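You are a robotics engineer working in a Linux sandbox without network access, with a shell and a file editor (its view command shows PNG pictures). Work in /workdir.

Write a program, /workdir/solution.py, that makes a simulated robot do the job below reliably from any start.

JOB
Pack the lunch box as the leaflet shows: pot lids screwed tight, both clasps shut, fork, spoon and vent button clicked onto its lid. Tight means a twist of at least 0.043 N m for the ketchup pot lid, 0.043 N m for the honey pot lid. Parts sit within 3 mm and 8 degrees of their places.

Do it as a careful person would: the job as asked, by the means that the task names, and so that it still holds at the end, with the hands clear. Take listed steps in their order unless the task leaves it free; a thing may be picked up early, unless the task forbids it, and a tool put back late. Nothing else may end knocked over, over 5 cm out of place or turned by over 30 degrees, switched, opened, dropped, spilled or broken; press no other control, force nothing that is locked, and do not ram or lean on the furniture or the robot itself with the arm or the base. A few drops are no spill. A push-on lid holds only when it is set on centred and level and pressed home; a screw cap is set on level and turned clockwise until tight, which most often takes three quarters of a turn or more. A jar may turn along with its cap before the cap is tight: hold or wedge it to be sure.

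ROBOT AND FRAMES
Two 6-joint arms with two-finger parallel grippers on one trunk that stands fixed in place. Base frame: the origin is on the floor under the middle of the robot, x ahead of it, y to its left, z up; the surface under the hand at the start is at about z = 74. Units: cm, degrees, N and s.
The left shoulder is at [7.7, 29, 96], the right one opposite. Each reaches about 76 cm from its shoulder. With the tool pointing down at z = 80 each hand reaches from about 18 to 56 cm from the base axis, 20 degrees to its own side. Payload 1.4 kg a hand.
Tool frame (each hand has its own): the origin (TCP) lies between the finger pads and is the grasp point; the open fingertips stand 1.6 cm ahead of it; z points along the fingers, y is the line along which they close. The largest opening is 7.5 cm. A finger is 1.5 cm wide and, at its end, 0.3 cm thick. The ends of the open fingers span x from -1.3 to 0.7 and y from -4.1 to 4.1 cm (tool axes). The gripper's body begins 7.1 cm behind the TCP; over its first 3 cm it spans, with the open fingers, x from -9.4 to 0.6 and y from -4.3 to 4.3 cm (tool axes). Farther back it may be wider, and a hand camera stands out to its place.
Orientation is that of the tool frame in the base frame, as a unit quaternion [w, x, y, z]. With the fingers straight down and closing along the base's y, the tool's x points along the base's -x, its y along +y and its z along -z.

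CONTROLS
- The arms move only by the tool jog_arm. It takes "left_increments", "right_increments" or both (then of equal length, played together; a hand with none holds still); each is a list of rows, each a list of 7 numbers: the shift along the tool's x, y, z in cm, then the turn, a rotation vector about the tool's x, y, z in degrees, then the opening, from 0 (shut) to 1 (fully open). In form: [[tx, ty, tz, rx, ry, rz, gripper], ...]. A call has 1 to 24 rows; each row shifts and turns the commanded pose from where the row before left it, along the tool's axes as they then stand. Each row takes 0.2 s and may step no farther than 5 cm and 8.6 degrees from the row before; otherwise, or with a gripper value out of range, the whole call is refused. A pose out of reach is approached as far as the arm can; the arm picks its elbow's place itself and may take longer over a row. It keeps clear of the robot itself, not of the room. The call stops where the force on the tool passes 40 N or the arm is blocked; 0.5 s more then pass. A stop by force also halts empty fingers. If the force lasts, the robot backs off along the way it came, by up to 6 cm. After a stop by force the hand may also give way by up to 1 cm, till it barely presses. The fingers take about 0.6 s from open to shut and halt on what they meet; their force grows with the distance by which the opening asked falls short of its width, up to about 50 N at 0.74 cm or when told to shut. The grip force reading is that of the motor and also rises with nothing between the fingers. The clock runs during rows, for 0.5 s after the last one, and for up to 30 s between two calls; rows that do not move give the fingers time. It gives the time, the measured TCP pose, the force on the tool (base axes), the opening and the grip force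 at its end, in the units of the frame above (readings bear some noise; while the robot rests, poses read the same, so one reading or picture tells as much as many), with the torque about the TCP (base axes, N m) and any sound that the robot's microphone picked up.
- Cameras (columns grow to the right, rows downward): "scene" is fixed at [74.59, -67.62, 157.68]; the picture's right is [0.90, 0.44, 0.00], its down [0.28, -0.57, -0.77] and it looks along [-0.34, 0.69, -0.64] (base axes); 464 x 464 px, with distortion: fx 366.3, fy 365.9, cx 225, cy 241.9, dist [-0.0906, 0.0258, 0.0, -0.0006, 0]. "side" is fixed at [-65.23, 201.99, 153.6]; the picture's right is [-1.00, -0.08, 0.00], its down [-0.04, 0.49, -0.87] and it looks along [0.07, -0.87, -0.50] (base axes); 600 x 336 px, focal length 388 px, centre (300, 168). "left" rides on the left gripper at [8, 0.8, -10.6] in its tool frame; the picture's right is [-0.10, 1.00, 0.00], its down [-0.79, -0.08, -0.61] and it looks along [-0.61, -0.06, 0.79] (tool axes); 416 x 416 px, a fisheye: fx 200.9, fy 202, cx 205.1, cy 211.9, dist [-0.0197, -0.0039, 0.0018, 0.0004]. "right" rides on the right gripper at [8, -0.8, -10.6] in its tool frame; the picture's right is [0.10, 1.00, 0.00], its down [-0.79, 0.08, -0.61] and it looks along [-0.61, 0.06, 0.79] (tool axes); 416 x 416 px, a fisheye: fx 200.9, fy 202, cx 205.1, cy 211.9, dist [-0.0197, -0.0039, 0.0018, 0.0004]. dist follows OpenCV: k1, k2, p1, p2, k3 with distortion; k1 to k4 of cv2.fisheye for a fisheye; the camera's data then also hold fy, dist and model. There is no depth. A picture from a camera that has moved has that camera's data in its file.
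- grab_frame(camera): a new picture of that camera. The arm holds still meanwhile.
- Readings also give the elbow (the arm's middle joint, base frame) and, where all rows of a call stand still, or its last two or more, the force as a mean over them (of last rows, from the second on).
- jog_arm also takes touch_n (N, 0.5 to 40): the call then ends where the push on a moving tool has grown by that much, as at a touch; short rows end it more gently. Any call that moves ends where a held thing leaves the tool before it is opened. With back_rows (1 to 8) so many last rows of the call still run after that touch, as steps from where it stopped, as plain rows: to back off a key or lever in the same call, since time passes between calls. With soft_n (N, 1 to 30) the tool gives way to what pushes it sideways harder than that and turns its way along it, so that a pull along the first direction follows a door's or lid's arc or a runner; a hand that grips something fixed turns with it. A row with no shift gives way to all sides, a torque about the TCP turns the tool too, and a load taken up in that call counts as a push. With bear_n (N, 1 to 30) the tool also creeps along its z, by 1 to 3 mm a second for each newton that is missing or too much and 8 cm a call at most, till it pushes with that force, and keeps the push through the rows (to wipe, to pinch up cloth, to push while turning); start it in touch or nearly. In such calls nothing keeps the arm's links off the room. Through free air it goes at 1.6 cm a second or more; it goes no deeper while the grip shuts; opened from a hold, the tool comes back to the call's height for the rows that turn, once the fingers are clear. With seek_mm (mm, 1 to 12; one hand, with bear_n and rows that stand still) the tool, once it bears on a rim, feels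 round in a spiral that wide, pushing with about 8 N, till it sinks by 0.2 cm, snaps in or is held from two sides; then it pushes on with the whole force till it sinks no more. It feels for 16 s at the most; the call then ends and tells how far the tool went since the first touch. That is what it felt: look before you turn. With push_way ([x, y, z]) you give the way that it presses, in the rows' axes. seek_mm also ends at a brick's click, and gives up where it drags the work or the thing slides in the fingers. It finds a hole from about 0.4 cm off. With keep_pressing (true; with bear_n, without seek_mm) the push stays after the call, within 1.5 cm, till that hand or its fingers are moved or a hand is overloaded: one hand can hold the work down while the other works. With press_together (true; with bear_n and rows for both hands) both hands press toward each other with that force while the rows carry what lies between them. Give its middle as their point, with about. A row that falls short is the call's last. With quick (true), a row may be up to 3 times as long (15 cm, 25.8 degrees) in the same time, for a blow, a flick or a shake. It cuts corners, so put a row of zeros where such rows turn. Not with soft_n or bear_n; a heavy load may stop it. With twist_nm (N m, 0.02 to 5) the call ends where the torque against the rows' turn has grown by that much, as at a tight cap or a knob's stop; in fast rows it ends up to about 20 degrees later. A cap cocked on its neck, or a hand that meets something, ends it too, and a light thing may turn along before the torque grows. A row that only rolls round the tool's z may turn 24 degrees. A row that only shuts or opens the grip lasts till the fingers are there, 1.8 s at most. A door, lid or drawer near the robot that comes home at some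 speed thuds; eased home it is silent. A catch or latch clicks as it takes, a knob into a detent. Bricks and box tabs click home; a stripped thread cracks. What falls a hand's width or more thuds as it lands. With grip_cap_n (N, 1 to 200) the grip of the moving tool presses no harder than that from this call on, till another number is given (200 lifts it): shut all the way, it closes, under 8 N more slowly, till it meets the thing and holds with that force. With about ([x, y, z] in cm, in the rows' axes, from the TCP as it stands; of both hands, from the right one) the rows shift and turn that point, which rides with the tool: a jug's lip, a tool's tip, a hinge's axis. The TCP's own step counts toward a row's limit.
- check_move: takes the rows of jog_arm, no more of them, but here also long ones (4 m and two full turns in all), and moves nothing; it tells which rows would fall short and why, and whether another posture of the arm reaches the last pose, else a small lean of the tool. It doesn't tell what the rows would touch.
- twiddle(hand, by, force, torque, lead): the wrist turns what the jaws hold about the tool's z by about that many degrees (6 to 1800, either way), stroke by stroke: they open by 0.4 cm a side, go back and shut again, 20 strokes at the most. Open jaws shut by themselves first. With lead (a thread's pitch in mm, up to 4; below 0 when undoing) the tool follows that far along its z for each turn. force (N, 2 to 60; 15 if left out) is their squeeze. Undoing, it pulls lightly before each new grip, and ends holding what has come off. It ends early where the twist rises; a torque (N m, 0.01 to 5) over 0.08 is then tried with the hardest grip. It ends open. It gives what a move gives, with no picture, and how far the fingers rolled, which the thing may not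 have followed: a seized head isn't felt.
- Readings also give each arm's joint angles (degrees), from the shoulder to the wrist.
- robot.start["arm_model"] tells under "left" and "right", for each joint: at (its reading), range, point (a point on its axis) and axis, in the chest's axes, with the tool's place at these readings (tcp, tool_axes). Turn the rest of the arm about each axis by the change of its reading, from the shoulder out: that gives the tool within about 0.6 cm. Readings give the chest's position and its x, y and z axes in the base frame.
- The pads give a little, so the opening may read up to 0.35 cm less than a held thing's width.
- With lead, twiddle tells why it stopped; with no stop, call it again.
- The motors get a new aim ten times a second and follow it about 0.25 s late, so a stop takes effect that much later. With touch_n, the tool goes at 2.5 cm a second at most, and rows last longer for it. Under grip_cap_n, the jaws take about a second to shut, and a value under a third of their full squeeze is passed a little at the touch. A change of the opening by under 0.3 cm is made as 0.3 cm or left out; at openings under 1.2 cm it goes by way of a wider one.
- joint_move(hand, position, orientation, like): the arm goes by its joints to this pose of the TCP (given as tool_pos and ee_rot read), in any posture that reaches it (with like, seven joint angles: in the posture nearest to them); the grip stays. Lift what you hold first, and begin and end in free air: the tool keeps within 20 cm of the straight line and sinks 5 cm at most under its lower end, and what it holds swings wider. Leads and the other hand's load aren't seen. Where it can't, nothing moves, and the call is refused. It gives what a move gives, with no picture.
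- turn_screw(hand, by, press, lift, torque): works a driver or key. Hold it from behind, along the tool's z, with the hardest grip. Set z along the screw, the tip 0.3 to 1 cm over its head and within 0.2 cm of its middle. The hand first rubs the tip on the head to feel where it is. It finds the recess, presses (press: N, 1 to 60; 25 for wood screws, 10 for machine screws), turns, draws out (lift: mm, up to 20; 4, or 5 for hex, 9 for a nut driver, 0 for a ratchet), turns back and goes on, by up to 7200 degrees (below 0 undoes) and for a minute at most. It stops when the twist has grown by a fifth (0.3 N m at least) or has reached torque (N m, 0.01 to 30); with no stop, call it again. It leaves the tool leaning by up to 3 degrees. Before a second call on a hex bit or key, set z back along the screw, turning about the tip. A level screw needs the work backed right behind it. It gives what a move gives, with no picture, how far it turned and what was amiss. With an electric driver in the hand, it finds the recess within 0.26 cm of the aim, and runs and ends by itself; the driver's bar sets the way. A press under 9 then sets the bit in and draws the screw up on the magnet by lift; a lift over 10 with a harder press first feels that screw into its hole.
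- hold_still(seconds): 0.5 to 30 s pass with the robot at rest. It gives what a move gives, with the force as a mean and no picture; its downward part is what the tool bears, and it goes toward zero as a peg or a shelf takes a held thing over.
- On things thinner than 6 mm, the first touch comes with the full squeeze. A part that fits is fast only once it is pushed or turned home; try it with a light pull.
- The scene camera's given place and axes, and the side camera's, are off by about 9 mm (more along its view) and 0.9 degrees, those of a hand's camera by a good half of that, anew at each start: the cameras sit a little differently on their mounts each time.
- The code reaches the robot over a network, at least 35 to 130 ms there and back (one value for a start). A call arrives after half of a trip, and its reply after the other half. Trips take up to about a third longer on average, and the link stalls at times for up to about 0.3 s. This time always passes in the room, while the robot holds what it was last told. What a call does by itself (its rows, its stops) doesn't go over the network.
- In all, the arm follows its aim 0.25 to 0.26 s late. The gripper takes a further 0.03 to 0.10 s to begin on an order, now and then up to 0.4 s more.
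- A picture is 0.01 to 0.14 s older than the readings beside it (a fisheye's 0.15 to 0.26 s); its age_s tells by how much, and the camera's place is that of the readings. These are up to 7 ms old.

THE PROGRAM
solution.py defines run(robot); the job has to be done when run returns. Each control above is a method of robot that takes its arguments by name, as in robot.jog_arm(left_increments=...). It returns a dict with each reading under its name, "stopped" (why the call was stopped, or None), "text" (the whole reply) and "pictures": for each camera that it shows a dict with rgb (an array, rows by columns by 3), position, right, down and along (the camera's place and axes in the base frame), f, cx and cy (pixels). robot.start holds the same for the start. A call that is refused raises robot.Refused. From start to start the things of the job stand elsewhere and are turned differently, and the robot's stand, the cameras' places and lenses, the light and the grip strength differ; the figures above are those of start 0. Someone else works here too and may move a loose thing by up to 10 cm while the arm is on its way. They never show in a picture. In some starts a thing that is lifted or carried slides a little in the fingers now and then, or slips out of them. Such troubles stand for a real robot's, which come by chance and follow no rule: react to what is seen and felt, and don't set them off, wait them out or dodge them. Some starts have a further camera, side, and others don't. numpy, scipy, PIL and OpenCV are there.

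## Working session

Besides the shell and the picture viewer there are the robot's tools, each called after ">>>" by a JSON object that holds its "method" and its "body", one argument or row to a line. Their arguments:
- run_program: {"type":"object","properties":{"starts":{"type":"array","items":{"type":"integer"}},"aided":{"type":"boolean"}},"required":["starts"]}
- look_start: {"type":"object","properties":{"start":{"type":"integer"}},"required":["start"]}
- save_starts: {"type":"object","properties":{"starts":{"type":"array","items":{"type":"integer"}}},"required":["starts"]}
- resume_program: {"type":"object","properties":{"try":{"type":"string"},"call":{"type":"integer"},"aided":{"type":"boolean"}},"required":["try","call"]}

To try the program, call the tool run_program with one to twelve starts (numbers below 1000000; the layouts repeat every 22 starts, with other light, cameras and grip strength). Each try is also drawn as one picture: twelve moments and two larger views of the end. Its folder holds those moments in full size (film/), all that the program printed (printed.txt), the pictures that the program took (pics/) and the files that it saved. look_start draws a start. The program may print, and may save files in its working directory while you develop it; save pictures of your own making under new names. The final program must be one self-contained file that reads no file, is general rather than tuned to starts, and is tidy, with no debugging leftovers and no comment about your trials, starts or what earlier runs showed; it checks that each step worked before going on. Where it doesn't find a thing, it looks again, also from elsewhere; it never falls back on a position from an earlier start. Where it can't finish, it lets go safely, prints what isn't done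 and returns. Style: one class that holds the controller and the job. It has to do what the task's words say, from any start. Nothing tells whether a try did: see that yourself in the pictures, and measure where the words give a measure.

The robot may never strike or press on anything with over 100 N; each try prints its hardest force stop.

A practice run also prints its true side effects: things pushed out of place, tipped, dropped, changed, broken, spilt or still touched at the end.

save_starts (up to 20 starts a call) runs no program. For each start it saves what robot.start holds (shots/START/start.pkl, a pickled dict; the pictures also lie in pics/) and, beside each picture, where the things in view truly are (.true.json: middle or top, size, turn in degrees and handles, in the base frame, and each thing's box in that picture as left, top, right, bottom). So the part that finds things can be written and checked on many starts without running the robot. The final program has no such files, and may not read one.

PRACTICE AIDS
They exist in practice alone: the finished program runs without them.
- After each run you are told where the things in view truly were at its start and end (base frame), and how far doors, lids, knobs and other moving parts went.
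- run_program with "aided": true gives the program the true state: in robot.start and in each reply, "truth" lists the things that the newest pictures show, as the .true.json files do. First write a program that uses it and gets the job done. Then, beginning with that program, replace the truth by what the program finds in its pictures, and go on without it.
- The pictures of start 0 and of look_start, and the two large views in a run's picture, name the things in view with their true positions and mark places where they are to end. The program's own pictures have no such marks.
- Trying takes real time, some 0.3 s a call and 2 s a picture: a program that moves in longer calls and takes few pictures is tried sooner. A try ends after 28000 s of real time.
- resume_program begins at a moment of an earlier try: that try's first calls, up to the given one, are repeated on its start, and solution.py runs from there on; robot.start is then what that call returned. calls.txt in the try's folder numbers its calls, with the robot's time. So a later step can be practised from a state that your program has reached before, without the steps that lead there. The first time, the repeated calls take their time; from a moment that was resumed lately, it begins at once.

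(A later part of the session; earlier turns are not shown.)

View /workdir/v/a.png

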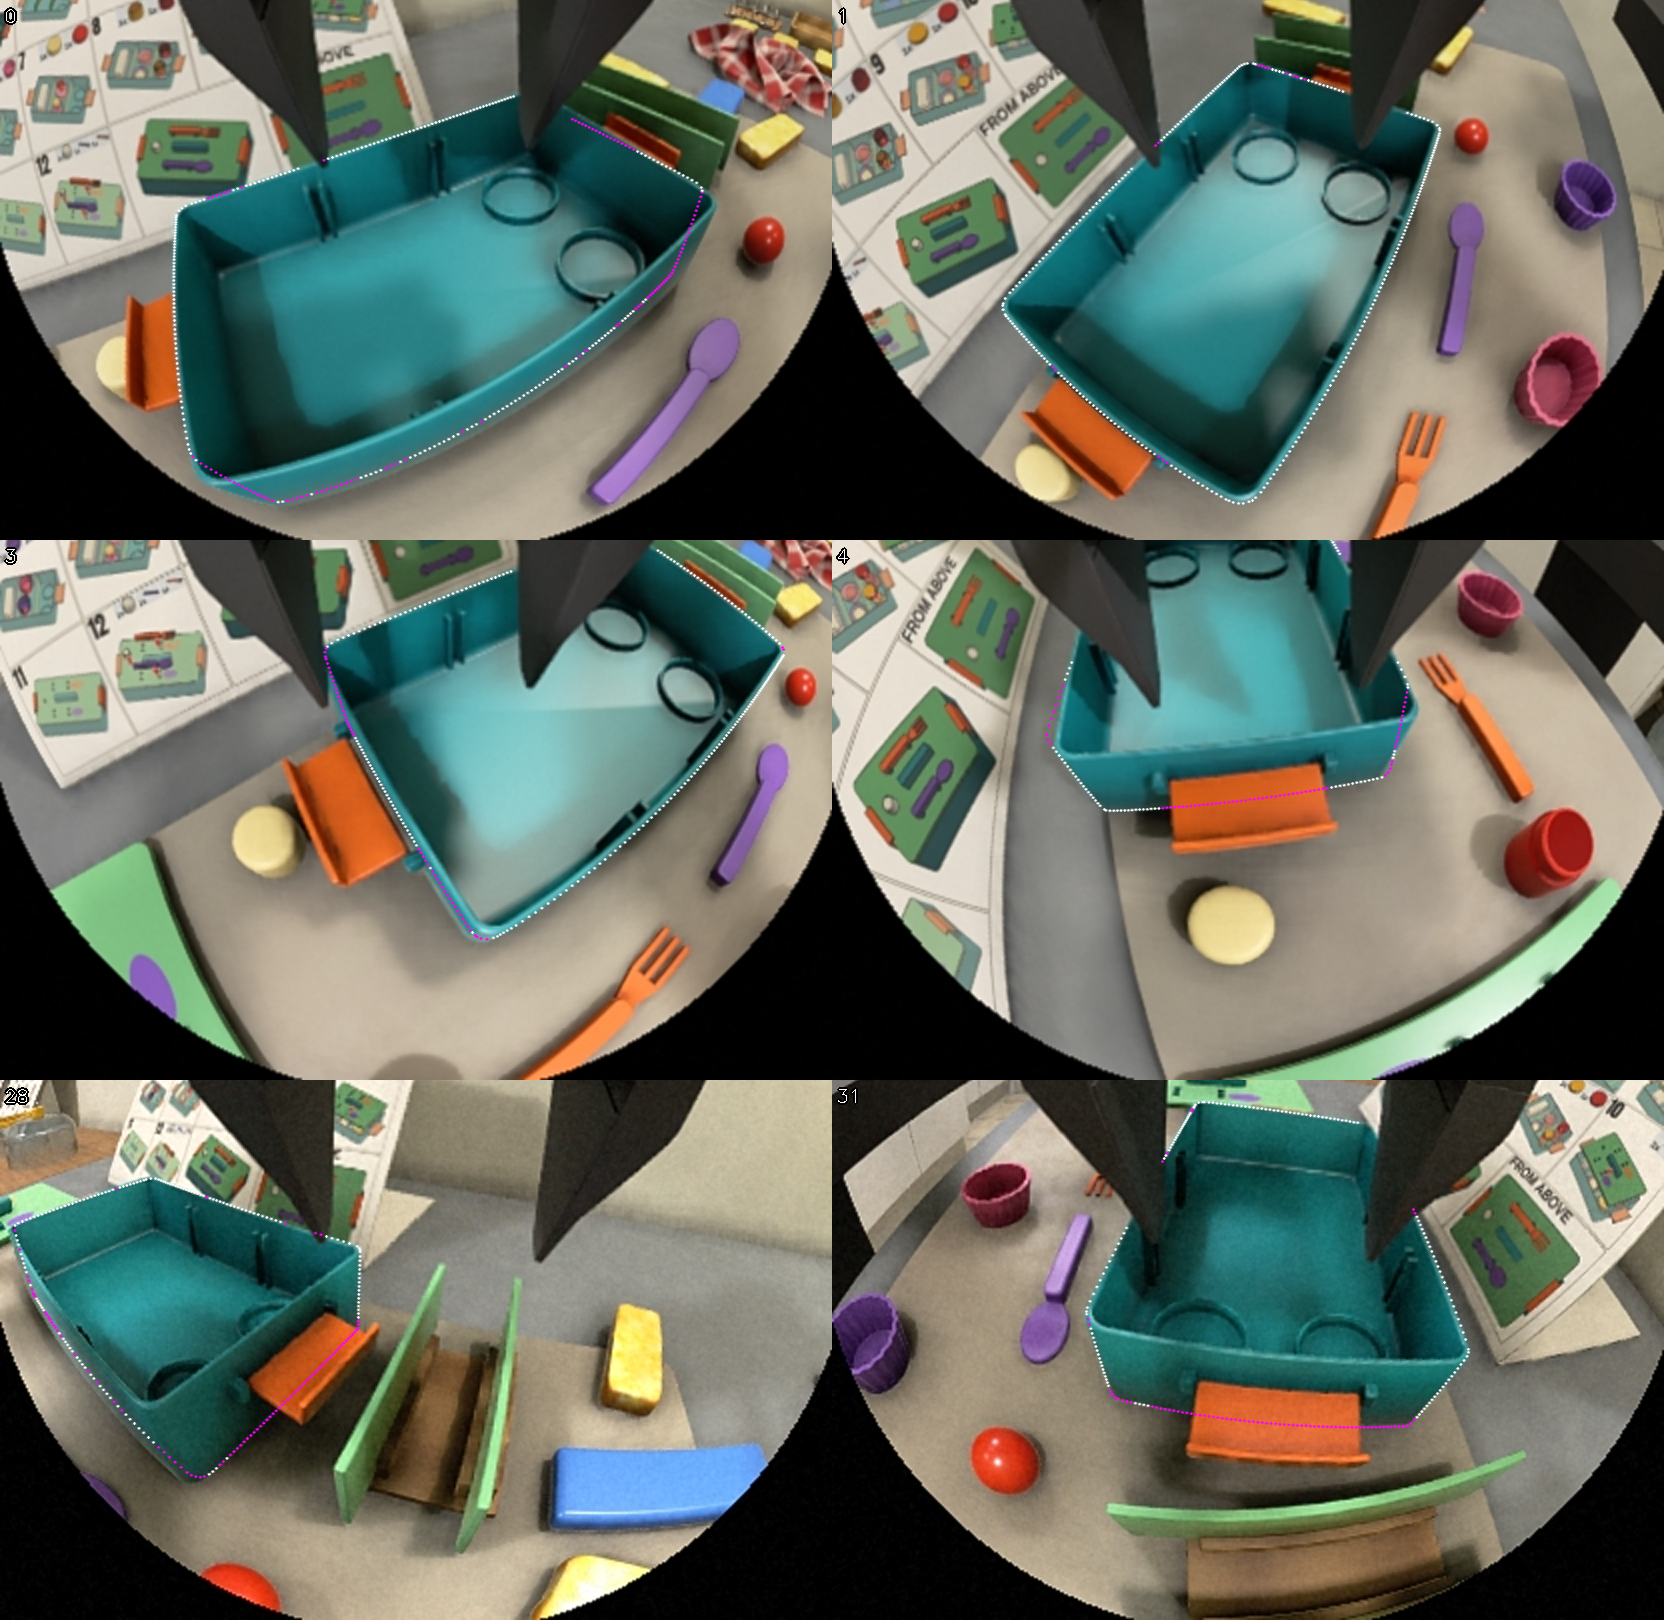

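```bash
cd /workdir && ls -la . src ex runs && cat src/a_geom.py
```

```text
.:
total 76
drwxr-xr-x  9 agent agent 4096 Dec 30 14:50 .
drwxr-xr-x 22 root  root  4096 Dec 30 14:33 ..
-rw-r--r--  1 agent agent 1854 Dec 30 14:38 cam.py
-rw-r--r--  1 agent agent 1851 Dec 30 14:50 dev.py
drwxr-xr-x  2 agent agent 4096 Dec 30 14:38 ex
-rw-r--r--  1 agent agent  644 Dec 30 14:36 lay.py
drwxr-xr-x  2 agent agent 4096 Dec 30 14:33 pics
drwxr-xr-x  7 agent agent 4096 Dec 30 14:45 runs
drwxr-xr-x 30 agent agent 4096 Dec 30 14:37 shots
-rw-r--r--  1 agent agent  743 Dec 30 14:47 show.py
-rw-r--r--  1 agent agent 5461 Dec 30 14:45 solution.py
drwxr-xr-x  2 agent agent 4096 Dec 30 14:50 src
drwxr-xr-x  3 agent agent 4096 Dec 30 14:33 start0
-rw-r--r--  1 agent agent  902 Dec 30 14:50 t_box.py
-rw-r--r--  1 agent agent  930 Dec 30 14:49 t_col.py
-rw-r--r--  1 agent agent  423 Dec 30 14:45 t_kin.py
drwxr-xr-x  2 agent agent 4096 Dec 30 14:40 v

ex:
total 12
drwxr-xr-x 2 agent agent 4096 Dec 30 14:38 .
drwxr-xr-x 9 agent agent 4096 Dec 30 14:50 ..
-rw-r--r-- 1 agent agent 3895 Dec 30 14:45 base.py

runs:
total 28
drwxr-xr-x 7 agent agent 4096 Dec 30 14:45 .
drwxr-xr-x 9 agent agent 4096 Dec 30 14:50 ..
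drwxr-xr-x 3 agent agent 4096 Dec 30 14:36 002_start1
drwxr-xr-x 4 agent agent 4096 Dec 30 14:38 004_start0
drwxr-xr-x 4 agent agent 4096 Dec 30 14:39 005_start0
drwxr-xr-x 4 agent agent 4096 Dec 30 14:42 006_start0
drwxr-xr-x 4 agent agent 4096 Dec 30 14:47 007_start0

src:
total 28
drwxr-xr-x 2 agent agent  4096 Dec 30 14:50 .
drwxr-xr-x 9 agent agent  4096 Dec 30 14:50 ..
-rw-r--r-- 1 agent agent  3930 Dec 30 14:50 a_geom.py
-rw-r--r-- 1 agent agent 13087 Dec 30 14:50 b_vision.py
"""Packs the lunch box as its leaflet shows.

Units are cm, degrees and N.  Poses are 4 x 4 matrices in the base frame.
"""
from types import SimpleNamespace as Record

import cv2
import numpy as np
from scipy.spatial import ConvexHull
from scipy.spatial.transform import Rotation

# ---------------------------------------------------------------- poses

X, Y, Z = np.eye(3)


def rot(vector):
    """Rotation matrix of a rotation vector in degrees."""
    return cv2.Rodrigues(np.radians(np.asarray(vector, float)))[0]


def rotvec(matrix):
    return np.degrees(Rotation.from_matrix(matrix[:3, :3]).as_rotvec())


def pose(position=(0, 0, 0), turn=(0, 0, 0)):
    out = np.eye(4)
    out[:3, :3] = rot(turn) if np.ndim(turn) == 1 else turn
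    out[:3, 3] = position
    return out


def inv(T):
    return pose(-T[:3, :3].T @ T[:3, 3], T[:3, :3].T)


def carry(T, points):
    return np.asarray(points, float) @ T[:3, :3].T + T[:3, 3]


def nudged(T, step):
    """T shifted by step[:3] and turned about its own origin by step[3:], in base axes."""
    step = np.asarray(step, float)
    return pose(T[:3, 3] + step[:3], rot(step[3:]) @ T[:3, :3])


def moved(T, shift):
    return pose(T[:3, 3] + shift, T[:3, :3])


def gap(A, B):
    """The step that nudges B into A."""
    return np.r_[A[:3, 3] - B[:3, 3], rotvec(A[:3, :3] @ B[:3, :3].T)]


def between(A, B, part):
    return nudged(A, gap(B, A) * part)


def heading(T):
    return np.degrees(np.arctan2(T[1, 0], T[0, 0]))


def lean(T):
    return np.degrees(np.arccos(np.clip(T[2, 2], -1, 1)))


def wrapped(angle, period=360):
    return (angle + period / 2) % period - period / 2


def norm(v):
    return np.linalg.norm(v, axis=-1)


def unit(v):
    return v / np.maximum(norm(v), 1e-9)[..., None]


# ---------------------------------------------------------------- the arms

SIDE = {"left": 1, "right": -1}
DOWN = np.diag([-1.0, 1.0, -1.0])
WRIST_TO_TCP = np.array([4.4, 0, 16.63])
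UPPER_ARM, FOREARM, WRIST_LINK = 26.4, np.array([24.5, 0, 6.0]), 7.4
JOINT_LOW = np.array([-148, -88, 22, -88, 2, -118])
JOINT_HIGH = np.array([173, 118, 175, 88, 178, 118])


def tool_axes(yaw=0.0, pitch=0.0):
    """Fingers down, then swung away from the camera by pitch and turned by yaw."""
    return rot(yaw * Z) @ rot(-pitch * Y) @ DOWN


def chain(hand, q):
    """Place and axis of each joint, and the tool's pose."""
    s = SIDE[hand]
    links = (((6, 30 * s, 96), -s * Z, q[0]), ((2, 0, 0), Y, q[1]),
             (UPPER_ARM * Z, Y, q[2] - 90), (FOREARM, Y, q[3] - 90),
             (-WRIST_LINK * Z, s * X, q[4] - 90), ((0, 0, 0), s * Z, q[5]))
    T, places, axes = np.eye(4), [], []
    for offset, axis, angle in links:
        T = T @ pose(offset, axis * angle)
        places.append(T[:3, 3])
        axes.append(T[:3, :3] @ axis)
    return np.array(places), np.array(axes), T @ pose(DOWN @ WRIST_TO_TCP, DOWN)


def forward(hand, q):
    return chain(hand, q)[2]


def inverse(hand, T):
    """Joint angles of a tool pose, elbow up; None beyond the arm's length."""
    s = SIDE[hand]
    wrist = carry(T, -WRIST_TO_TCP) - (6, 30 * s, 96)
    swing = np.arctan2(wrist[1], wrist[0])
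    M = rot(-np.degrees(swing) * Z) @ T[:3, :3] @ DOWN
    pitch, side = np.arctan2(M[0, 2], M[2, 2]), -np.arcsin(np.clip(M[1, 2], -1, 1))
    roll = np.arctan2(M[1, 0], M[1, 1])
    out = np.hypot(wrist[0], wrist[1]) - 2 + WRIST_LINK * np.sin(pitch)
    up = wrist[2] + WRIST_LINK * np.cos(pitch)
    fore = norm(FOREARM)
    cosine = (out ** 2 + up ** 2 - UPPER_ARM ** 2 - fore ** 2) / (2 * UPPER_ARM * fore)
    if abs(cosine) > 1:
        return None
    bend = np.arccos(cosine)
    shoulder = np.arctan2(out, up) - np.arctan2(fore * np.sin(bend), UPPER_ARM + fore * cosine)
    elbow = bend + np.arctan2(FOREARM[2], FOREARM[0])
    return np.degrees([-s * swing, shoulder, elbow, pitch - shoulder - elbow + np.pi,
                       np.pi / 2 + s * side, s * roll])
```

```bash
cd /workdir && cat src/b_vision.py && cat dev.py && cat t_box.py && cat ex/base.py
```

```text
# ---------------------------------------------------------------- solids


def solid(points, colour=None):
    """A convex solid: its planes, and its edges with the faces at their sides."""
    points = np.asarray(points, float)
    hull = ConvexHull(points)
    faces = np.repeat(np.arange(len(hull.simplices)), 3)
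    others = hull.neighbors.ravel()
    ends = np.stack([np.roll(hull.simplices, k, 1).ravel() for k in (1, 2)], 1)
    bent = np.sum(hull.equations[faces, :3] * hull.equations[others, :3], 1) < 1 - 1e-7
    keep = bent & (faces < others)
    middle = (points.min(0) + points.max(0)) / 2
    return Record(points=points[hull.vertices], ends=points[ends[keep]], colour=colour,
                  sides=hull.equations[np.stack([faces[keep], others[keep]], 1)],
                  planes=np.unique(hull.equations.round(4), axis=0), inside=points.mean(0),
                  middle=middle, radius=norm(points - middle).max())


def slab(size, at=(0, 0, 0), corner=0.0, edge=0.0):
    """Points of a block about `at`, with rounded upright corners and rounded rims."""
    half, out = np.array(size) / 2, []
    corner = max(corner, edge)
    for a in np.radians([0, 45, 90] if edge else [0]):
        inset, z = edge * (1 - np.cos(a)), half[2] - edge * (1 - np.sin(a))
        for b in np.radians(np.linspace(0, 90, 5 if corner > 0.3 else 3) if corner else [0]):
            p = half[:2] - corner + (corner - inset) * np.array([np.cos(b), np.sin(b)])
            out += [(i * p[0], j * p[1], k * z) for i in (-1, 1) for j in (-1, 1) for k in (-1, 1)]
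    return np.array(out) + at


def lathe(profile, at=(0, 0, 0), stretch=1.0, count=32):
    """Points of a round body from (radius, height) pairs; stretch makes it oval along x."""
    a = np.arange(count) * 2 * np.pi / count
    grow = 2 / (1 + np.cos(np.pi / count))
    return np.concatenate([np.c_[r * grow * stretch * np.cos(a), r * grow * np.sin(a), z + 0 * a]
                           for r, z in profile]) + at


def entry(body, T, origin, directions):
    """How far along each ray the solid at pose T begins; infinite where it is missed."""
    start = T[:3, :3].T @ (origin - T[:3, 3])
    rays = directions @ T[:3, :3]
    out = np.full(len(rays), np.inf)
    to_middle = body.middle - start
    along = rays @ to_middle
    near = (to_middle @ to_middle - along ** 2 < body.radius ** 2) & (along > -body.radius)
    if near.any():
        slope = rays[near] @ body.planes[:, :3].T
        t = -(body.planes[:, :3] @ start + body.planes[:, 3]) / np.where(slope == 0, 1e-12, slope)
        first = np.where(slope < 0, t, -np.inf).max(1)
        last = np.where(slope >= 0, t, np.inf).min(1)
        out[near] = np.where((first < last) & (last > 0), first, np.inf)
    return out


# ---------------------------------------------------------------- pictures

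# Hue, its leeway, and the saturations between which a pixel begins to count.
COLOURS = {"teal": (183, 17, 0.16, 0.36), "green": (122, 32, 0.12, 0.28),
           "blue": (217, 14, 0.18, 0.36), "purple": (268, 24, 0.16, 0.32),
           "pink": (341, 15, 0.2, 0.38), "red": (4, 12, 0.28, 0.5),
           "orange": (21, 9, 0.38, 0.55), "amber": (41, 14, 0.42, 0.62),
           "yellow": (47, 17, 0.26, 0.44), "cream": (50, 13, 0.18, 0.32)}


def make_view(picture, T, gains=(1, 1, 1)):
    """A fisheye picture, taken from camera pose T, with what the fitting needs of it."""
    rgb = picture["rgb"].astype(np.float32) * np.float32(gains)
    soft = cv2.GaussianBlur(rgb, (0, 0), 0.7)
    rows, columns = np.indices(rgb.shape[:2])
    centre = np.array([picture["cx"], picture["cy"]], float)
    return Record(T=T, f=np.array([picture["f"], picture["fy"]], float), centre=centre,
                  dist=np.array(picture["dist"], float), rgb=rgb, soft=soft, tints={},
                  hsv=cv2.cvtColor(soft / 255, cv2.COLOR_RGB2HSV),
                  mix=cv2.cvtColor(rgb, cv2.COLOR_RGB2YCrCb) * np.float32([0.3, 1, 1]),
                  valid=np.hypot(columns - centre[0], rows - centre[1]) < 1.07 * picture["f"],
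                  blockers=[])


def stretch(view, angle):
    k, a2 = view.dist, angle ** 2
    return 1 + a2 * (k[0] + a2 * (k[1] + a2 * (k[2] + a2 * k[3])))


def project(view, points):
    local = (points - view.T[:3, 3]) @ view.T[:3, :3]
    off = np.maximum(norm(local[..., :2]), 1e-9)
    angle = np.arctan2(off, local[..., 2])
    return local[..., :2] * (angle * stretch(view, angle) / off)[..., None] * view.f + view.centre


def sight(view, pixels):
    """Unit directions, in base axes, that the pixels look along."""
    flat = (np.asarray(pixels, float) - view.centre) / view.f
    angle = bent = np.maximum(norm(flat), 1e-9)
    for _ in range(4):
        angle = bent / stretch(view, angle)
    local = np.concatenate([flat * (np.sin(angle) / bent)[..., None], np.cos(angle)[..., None]], -1)
    return local @ view.T[:3, :3].T


def at_height(view, pixels, z):
    way = sight(view, pixels)
    return view.T[:3, 3] + way * ((z - view.T[2, 3]) / np.minimum(way[..., 2], -1e-3))[..., None]


def sample(image, pixels):
    grid = np.ascontiguousarray(pixels, np.float32).reshape(len(pixels), -1, 2)
    out = cv2.remap(image, grid, None, cv2.INTER_LINEAR, borderMode=cv2.BORDER_REPLICATE)
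    return out.reshape(pixels.shape[:-1] + image.shape[2:])


def in_picture(view, pixels):
    size = np.array(view.valid.shape[::-1])
    index = np.clip(np.rint(pixels), 0, size - 1).astype(int)
    return view.valid[index[..., 1], index[..., 0]] & ((pixels > 2) & (pixels < size - 3)).all(-1)


def ramp(x, low, high):
    return np.clip((x - low) / (high - low), 0, 1)


def tint(view, colour):
    """How well each pixel has this colour, from 0 to 1."""
    if colour not in view.tints:
        hue, saturation, value = cv2.split(view.hsv)
        if colour == "dark":
            match = (1 - ramp(value, 0.2, 0.5)) * (1 - ramp(saturation * value, 0.08, 0.2))
        elif colour == "white":
            around = cv2.medianBlur(np.uint8(np.clip(value, 0, 1) * 255), 61) / np.float32(255)
            match = ramp(value / (around + 0.02), 1.0, 1.35) * (1 - ramp(saturation, 0.2, 0.33))
        else:
            middle, leeway, low, high = COLOURS[colour]
            match = (1 - ramp(np.abs(wrapped(hue - middle)), 0.8 * leeway, 1.5 * leeway)) \
                * ramp(saturation, low, high) * ramp(saturation * value, 0.03, 0.07)
        view.tints[colour] = match.astype(np.float32)
    return view.tints[colour]


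# ---------------------------------------------------------------- fitting outlines


def outline(view, bodies, T, spacing=2.5, margin=2.0):
    """Points on the bodies' outline that nothing hides, with their pixels and outward normals."""
    eye = view.T[:3, 3]
    local_eye = T[:3, :3].T @ (eye - T[:3, 3])
    points, outward, owner = [], [], []
    for index, body in enumerate(bodies):
        facing = body.sides[..., :3] @ local_eye + body.sides[..., 3] > 0
        ends = body.ends[facing[:, 0] != facing[:, 1]]
        if not len(ends):
            continue
        a, b = unit(ends[:, 0] - local_eye), unit(ends[:, 1] - local_eye)
        length = np.r_[0, np.cumsum(norm(a - b))] * view.f[0]
        steps = np.arange(spacing / 2, length[-1], spacing)
        edge = np.searchsorted(length, steps) - 1
        part = (steps - length[edge]) / (length[edge + 1] - length[edge])
        found = ends[edge, 0] + part[:, None] * (ends[edge, 1] - ends[edge, 0])
        normal = unit(np.cross(a, b))[edge]
        points.append(found)
        outward.append(normal * np.sign(np.sum(normal * (found - body.inside), 1))[:, None])
        owner.append(np.full(len(found), index))
    if not points:
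        return None
    points, owner = carry(T, np.concatenate(points)), np.concatenate(owner)
    outward = np.concatenate(outward) @ T[:3, :3].T
    pixels, distance = project(view, points), norm(points - eye)
    along = project(view, points + 0.01 * np.cross(outward, unit(points - eye))) - pixels
    normals = unit(along[:, ::-1] * (1, -1))
    normals *= np.sign(np.sum(normals * (project(view, points + 0.01 * outward) - pixels), 1))[:, None]
    keep = in_picture(view, pixels + 3 * normals) & in_picture(view, pixels - 3 * normals)
    if keep.sum() < 3:
        return None
    points, pixels, normals, distance, owner = (v[keep] for v in (points, pixels, normals, distance, owner))
    outer, inner = sight(view, pixels + margin * normals), sight(view, pixels - margin * normals)
    colours = np.array([body.colour for body in bodies])[owner]
    keep = np.ones(len(points), bool)
    for index, body in enumerate(bodies if len(bodies) > 1 else ()):
        reach = entry(body, T, eye, outer)
        hides = np.where(colours == body.colour, reach < np.inf, reach < distance)
        keep &= ~(hides & (owner != index))
    for body, place in view.blockers:
        reach = entry(body, place, eye, np.r_[outer, inner]).reshape(2, -1)
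        keep &= (reach.min(0) > distance - 0.1) & ((colours != body.colour) | (reach[0] == np.inf))
    if keep.sum() < 3:
        return None
    return Record(points=points[keep], pixels=pixels[keep], normals=normals[keep], colours=colours[keep])


def find_edges(view, line, reach):
    """Where, along each normal, the picture shows the outline, and how clearly."""
    fine = reach <= 3
    step = 0.5 if fine else 1.0
    offsets = np.arange(-reach - 3, reach + 3.01, step)
    grid = line.pixels[:, None] + offsets[:, None] * line.normals[:, None]
    match = np.zeros(grid.shape[:2], np.float32)
    for colour in set(line.colours):
        match[line.colours == colour] = sample(tint(view, colour), grid[line.colours == colour])
    pad = int(3 / step)
    total = np.cumsum(np.pad(match, ((0, 0), (1, 0))), 1)
    index = np.arange(pad, len(offsets) - pad)
    drop = (total[:, index] - total[:, index - pad] - total[:, index + pad + 1] + total[:, index + 1]) / pad
    seen = in_picture(view, grid[:, index])
    if fine:
        mix = sample(view.mix, grid)
        change = mix[:, index - 1] + mix[:, index - 2] - mix[:, index + 1] - mix[:, index + 2]
        strength = norm(change)
        pale = np.isin(line.colours, ("dark", "white"))
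        strength[pale] = change[pale, :, 0] * np.where(line.colours[pale] == "dark", -2, 2)[:, None]
        score = np.maximum(strength, 0) * seen
    else:
        score = np.maximum(drop, 0) * seen
    best = np.argmax(score * (1 - 0.4 * (offsets[index] / reach) ** 2), 1).clip(1, len(index) - 2)
    rows = np.arange(len(best))
    for _ in range(2):
        best = (best + np.argmax([score[rows, best + k] for k in (-1, 0, 1)], 0) - 1).clip(1, len(index) - 2)
    before, peak, after = (score[rows, best + k] for k in (-1, 0, 1))
    shift = np.clip(0.5 * (before - after) / np.minimum(before - 2 * peak + after, -1e-6), -1, 1)
    weight = ramp(peak, 4, 16) * ramp(drop[rows, best], -0.05, 0.3) if fine else ramp(peak, 0.1, 0.6)
    return offsets[index][best] + shift * step, weight * (peak >= np.maximum(before, after))


def fit(views, bodies, T, spread, reaches=(10, 6, 3, 2, 2), prior=None):
    """Moves the bodies from pose T until their outline lies on the pictures' edges.

    spread is how far the pose may be from the prior (six numbers, or a covariance).
    The result tells the pose, its covariance, and how much of the outline was met.
    """
    prior = T if prior is None else prior
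    belief = np.linalg.inv(spread) if np.ndim(spread) == 2 else np.diag(1 / np.square(spread))
    out = Record(T=T, cov=np.linalg.inv(belief), support=0.0, count=0, miss=np.inf)
    for reach in reaches:
        slopes, errors, weights = [], [], []
        for view in views:
            line = outline(view, bodies, out.T, spacing=2.5 if reach <= 3 else 4.0)
            if line is None:
                continue
            error, weight = find_edges(view, line, reach)
            by_shift = np.stack([np.sum((project(view, line.points + 0.01 * axis) - line.pixels)
                                        * line.normals, 1) for axis in (X, Y, Z)], 1) / 0.01
            by_turn = np.radians(np.cross(line.points - out.T[:3, 3], by_shift))
            slopes.append(np.c_[by_shift, by_turn])
            errors.append(error)
            weights.append(weight)
        if not slopes:
            return out
        slope, error, weight = (np.concatenate(v) for v in (slopes, errors, weights))
        step, off = np.zeros(6), gap(out.T, prior)
        noise = 0.7 if reach <= 3 else 0.4 * reach
        for width in (1.0 * reach, 0.5 * reach, 0.3 * reach, 0.25 * reach):
            trust = weight / (1 + ((error - slope @ step) / width) ** 2) ** 2 / noise ** 2
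            normal = slope.T @ (slope * trust[:, None]) + belief
            step = np.linalg.solve(normal, slope.T @ (trust * error) - belief @ off)
        left = np.abs(error - slope @ step)
        met = weight * (left < 1.2)
        out = Record(T=nudged(out.T, step), cov=np.linalg.inv(normal), support=met.mean(),
                     count=met.sum(), miss=np.sqrt(met @ left ** 2 / max(met.sum(), 1e-6)))
    return out
import glob,pickle,json,sys,os,time
for f in sorted(glob.glob('/workdir/src/[a-c]_*.py')): exec(compile(open(f).read(),f,'exec'))
np.set_printoptions(precision=2,suppress=True,linewidth=200)
def campose(p):
    u,_,v=np.linalg.svd(np.array([p['right'],p['down'],p['along']],float).T); return pose(p['position'],u@v)
def toolpose(r,h):
    q=r[h+'_ee_rot']; return pose(r[h+'_tool_pos'],Rotation.from_quat([*q[1:],q[0]]).as_matrix())
def runpics(run):
    L=pickle.load(open(f'{run}/log.pkl','rb'))
    return [(e[1],e[2]['pictures'][e[1]],e[3]) for e in L if e[0]=='pic']
def draw(view,items,sc=3,crop=None,pts=(),flip=True):
    im=cv2.resize(np.clip(view.rgb[...,::-1],0,255).astype(np.uint8),None,fx=sc,fy=sc,interpolation=cv2.INTER_CUBIC)
    for bodies,T in items:
        l=outline(view,bodies,T,spacing=2.)
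        if l is None: continue
        e,w=find_edges(view,l,2)
        for p,ee,ww in zip(l.pixels,e,w):
            cv2.circle(im,tuple(np.int32(((p+.5)*sc-.5)*16)),12 if sc<4 else 20,(255,255,255) if ww>.5 and abs(ee)<1 else (255,0,255),-1,cv2.LINE_AA,4)
    for P in pts:
        for p in project(view,np.array(P,float)): cv2.circle(im,tuple(np.int32(((p+.5)*sc-.5)*16)),14,(0,255,255),-1,cv2.LINE_AA,4)
    if crop is not None:
        x0,y0,x1,y1=[int(v) for v in crop]; o=np.zeros(((y1-y0)*sc,(x1-x0)*sc,3),np.uint8)
        a=im[max(y0,0)*sc:y1*sc,max(x0,0)*sc:x1*sc]; o[max(-y0,0)*sc:,max(-x0,0)*sc:][:a.shape[0],:a.shape[1]]=a; im=o
    return np.ascontiguousarray(im[::-1,::-1] if flip else im)
def sheet(ims,cols,out='/workdir/v/a.png'):
    ims=list(ims)
    while len(ims)%cols: ims.append(ims[0]*0)
    cv2.imwrite(out,np.vstack([np.hstack(ims[i:i+cols]) for i in range(0,len(ims),cols)]))
def label(im,t,y=22):
    cv2.putText(im,str(t),(4,y),0,.6,(0,0,0),4); cv2.putText(im,str(t),(4,y),0,.6,(255,255,255),1); return im
from dev import *
P=runpics('runs/007_start0')
BOX=[solid(slab((23.5,15,5.6),(0,0,2.8),0.8),'teal')]
T0=pose((50.6,1.6,74.8),(0,0,-96))
def fingers(w):
    return [solid([(x,s*(w/2+t),z) for x,t,z in ((0.7,0,1.6),(-1,0,1.6),(0.7,.35,1.6),(.7,0,-7),(-7,0,-7),(.7,3.5,-7),(-7,3.5,-7))],'dark') for s in (1,-1)]+[solid(slab((10,9,10),(-4.4,0,-12)),'dark')]
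ims=[]
for i in (0,1,2,3,4,5,6,7,8,28,30,31,45,41):
    h,p,r=P[i]; v=make_view(p,campose(p)); v.blockers=[(b,toolpose(r,h)) for b in fingers(r[h+'_width'])]
    t=time.time(); f=fit([v],BOX,T0,(2,2,2,4,4,4),(24,16,10,6,3,3,2,2)); t=time.time()-t
    cam=T0@inv(f.T)@v.T; Tt=toolpose(r,h); Tn=cam@inv(v.T)@Tt
    print(i,h,gap(Tn,Tt),np.sqrt(np.diag(f.cov))*10,'sup %.2f n %d miss %.2f t %.2f'%(f.support,f.count,f.miss,t),r[h+'_joint angles'])
    ims.append(label(draw(v,[(BOX,f.T)],2,(0,0,416,270)),i))
sheet([ims[k] for k in (0,1,3,4,9,11)],2)
import numpy as np, pickle, time
from scipy.spatial.transform import Rotation as Rot
np.set_printoptions(precision=2, suppress=True, linewidth=160)
def qR(q): return Rot.from_quat([q[1],q[2],q[3],q[0]]).as_matrix()
def Rq(R):
    q=Rot.from_matrix(R).as_quat(); return [q[3],q[0],q[1],q[2]]
def rv(v): return Rot.from_rotvec(np.radians(v)).as_matrix()
def vr(R): return np.degrees(Rot.from_matrix(R).as_rotvec())
DOWN=np.diag([-1.,1,-1])
def down(yaw=0,pitch=0): return rv([0,0,yaw])@rv([0,-pitch,0])@DOWN
class B:
    def __init__(s,robot):
        s.r=robot; s.last=robot.start; s.g={'left':1.,'right':1.}; s.log=[]
        s.cmd={h:s.pose(h) for h in s.g}
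    def pose(s,h): return np.array(s.last[h+'_tool_pos'],float), qR(s.last[h+'_ee_rot'])
    def rows(s,p0,R0,p,R,g,step=4.,ang=8.,n=None):
        w=vr(R0.T@R); n=n or max(1,int(np.ceil(max(np.linalg.norm(p-p0)/step,np.linalg.norm(w)/ang))))
        out=[]
        for i in range(n):
            Ri=R0@rv(w*i/n); out.append([*map(float,Ri.T@(p-p0)/n),*map(float,w/n),g])
        return out
    def jog(s,h,rows,**k):
        for i in range(0,len(rows),24):
            s.last=s.r.jog_arm(**{h+'_increments':rows[i:i+24]},**k)
            s.log.append(('jog',h,rows[i:i+24],k,{a:b for a,b in s.last.items() if a!='pictures'}))
            if s.last['stopped']: print('STOP',s.last['stopped']); break
        return s.last
    def go(s,h,p,R,g=None,step=4.,ang=8.,**k):
        if g is not None: s.g[h]=g
        p=np.array(p,float); p0,R0=s.pose(h)
        s.jog(h,s.rows(p0,R0,p,R,s.g[h],step,ang),**k)
        p1,R1=s.pose(h); print(h,'go',p,'err',p1-p,vr(R1@R.T),'F',s.last[h+'_wrist_force'],'J',s.last[h+'_joint angles'],'t',s.last['clock'])
    def pic(s,c):
        r=s.r.grab_frame(camera=c); s.log.append(('pic',c,r,{a:b for a,b in s.last.items() if a!='pictures'})); return r
    def save(s): pickle.dump(s.log,open('log.pkl','wb'))
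SGN={'left':1,'right':-1}
FORE=np.hypot(24.5,6); FA=np.degrees(np.arctan2(6,24.5))
def fk(h,q):
    s=SGN[h]; A=rv([0,0,-s*q[0]]); p=np.array([6,30*s,96.])+A@[2,0,0]
    A=A@rv([0,q[1],0]); p=p+A@[0,0,26.4]
    A=A@rv([0,q[2]-90,0]); p=p+A@[24.5,0,6]
    A=A@rv([0,q[3]-90,0]); p=p+A@[0,0,-7.4]
    A=A@rv([s*(q[4]-90),0,0])@rv([0,0,s*q[5]])@DOWN
    return p+A@[4.4,0,16.63],A
def ik(h,p,R):
    s=SGN[h]; W=np.array(p)-R@[4.4,0,16.63]-[6,30*s,96]
    a=np.degrees(np.arctan2(W[1],W[0]))
    f,be,ga=Rot.from_matrix(rv([0,0,-a])@R@DOWN).as_euler('YXZ',degrees=True)
    r=np.hypot(W[0],W[1])-2+7.4*np.sin(np.radians(f)); z=W[2]+7.4*np.cos(np.radians(f))
    d=np.hypot(r,z); c=(d*d-26.4**2-FORE**2)/(2*26.4*FORE)
    if abs(c)>1: return None
    e=np.arccos(c); q2=np.degrees(np.arctan2(r,z)-np.arctan2(FORE*np.sin(e),26.4+FORE*np.cos(e)))
    q4=np.degrees(e)+FA
    return np.array([-s*a,q2,q4,f-q2-q4+180,90+s*be,s*ga])
LO=np.array([-148,-88,20,-88,2,-118]); HI=np.array([173,118,175,88,178,118])
def ok(h,p,R,m=2):
    q=ik(h,p,R); return q is not None and (q>LO+m).all() and (q<HI-m).all()
class C(B):
    def go(s,h,p,R,g=None,step=4.,ang=8.,wait=0,quiet=False,**k):
        if g is not None: s.g[h]=g
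        p=np.array(p,float); p0,R0=s.cmd[h]
        if not ok(h,p,R,0): print('UNREACH',h,p,ik(h,p,R)); return False
        s.jog(h,s.rows(p0,R0,p,R,s.g[h],step,ang)+[[0,0,0,0,0,0,s.g[h]]]*wait,**k)
        p1,R1=s.pose(h); s.cmd[h]=(p,R)
        if s.last['stopped']: s.cmd[h]=(p1,R1)
        if not quiet: print(h,'go',p,'err',p1-p,vr(R1@R.T),'F',s.last[h+'_wrist_force'],'w',s.last[h+'_width'],'t',s.last['clock'])
        return True
    def view(s,h,P,dist,yaw=0,pitch=0,off=15,g=None):
        R=down(yaw,pitch); d=np.array([-np.sin(np.radians(off)),0,np.cos(np.radians(off))])
        p=np.array(P,float)-R@(np.array([8,0.8*SGN[h],-10.6])+d*dist)
        if s.go(h,p,R,g,wait=1,quiet=True): s.pic(h); print('view',len([e for e in s.log if e[0]=='pic'])-1,h,P,dist,yaw,pitch,p)
```

View /workdir/start0/pics/000_scene.png

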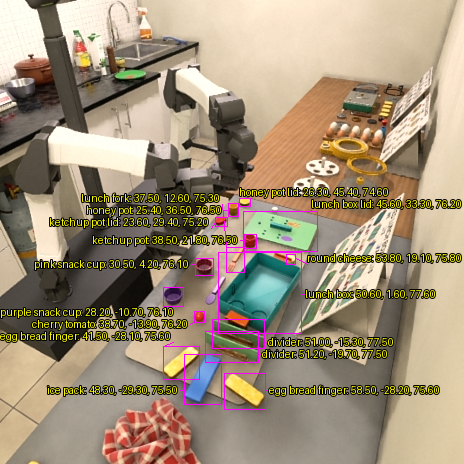

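```bash
cd /workdir && cat show.py && ls v && python3 - <<'E'
import cv2,numpy as np
ims=[cv2.imread(f'v/leaf{i}.png') for i in range(15)]
print([i.shape for i in ims])
E
python3 show.py runs/007_start0 2 2 0 0 3 4 30 ; ls runs/005_start0 runs/005_start0/pics | head -60
```

```text
import sys,pickle,cv2,numpy as np
def pics(run):
    L=pickle.load(open(f'{run}/log.pkl','rb'))
    return [(e[1],e[2]['pictures'][e[1]],e[3]) for e in L if e[0]=='pic']
def sheet(ims,cols,out):
    while len(ims)%cols: ims.append(ims[0]*0)
    cv2.imwrite(out,np.vstack([np.hstack(ims[i:i+cols]) for i in range(0,len(ims),cols)]))
if __name__=='__main__':
    P=pics(sys.argv[1]); sc=float(sys.argv[2]); cols=int(sys.argv[3]); y0=int(sys.argv[4]); ims=[]
    for i in map(int,sys.argv[5:]):
        im=np.ascontiguousarray(P[i][1]['rgb'][::-1,::-1,::-1][y0:])
        im=cv2.resize(im,None,fx=sc,fy=sc,interpolation=cv2.INTER_CUBIC); cv2.putText(im,str(i),(5,im.shape[0]-10),0,1,(255,255,255),2); ims.append(im)
    sheet(ims,cols,'v/a.png')
a.png
b.png
c.png
d.png
e.png
leaf0.png
leaf1.png
leaf10.png
leaf11.png
leaf12.png
leaf13.png
leaf14.png
leaf2.png
leaf3.png
leaf4.png
leaf5.png
leaf6.png
leaf7.png
leaf8.png
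leaf9.png
[(1167, 1634, 3), (1167, 1634, 3), (1167, 1634, 3), (1167, 1634, 3), (1167, 1634, 3), (1167, 1634, 3), (1167, 1634, 3), (1167, 1634, 3), (1167, 1634, 3), (1167, 1634, 3), (1167, 1634, 3), (1167, 1634, 3), (1167, 1634, 3), (1167, 1634, 3), (1167, 1634, 3)]
runs/005_start0:
calls.txt
film
film.png
log.pkl
pics
printed.txt
solution.py

runs/005_start0/pics:
000_left.json
000_left.png
000_right.json
000_right.png
000_scene.json
000_scene.png
000_side.json
000_side.png
006_left.json
006_left.png
009_left.json
009_left.png
012_left.json
012_left.png
016_left.json
016_left.png
019_left.json
019_left.png
023_left.json
023_left.png
026_left.json
026_left.png
030_left.json
030_left.png
033_left.json
033_left.png
036_left.json
036_left.png
040_left.json
040_left.png
043_left.json
043_left.png
051_right.json
051_right.png
054_right.json
054_right.png
058_right.json
058_right.png
```

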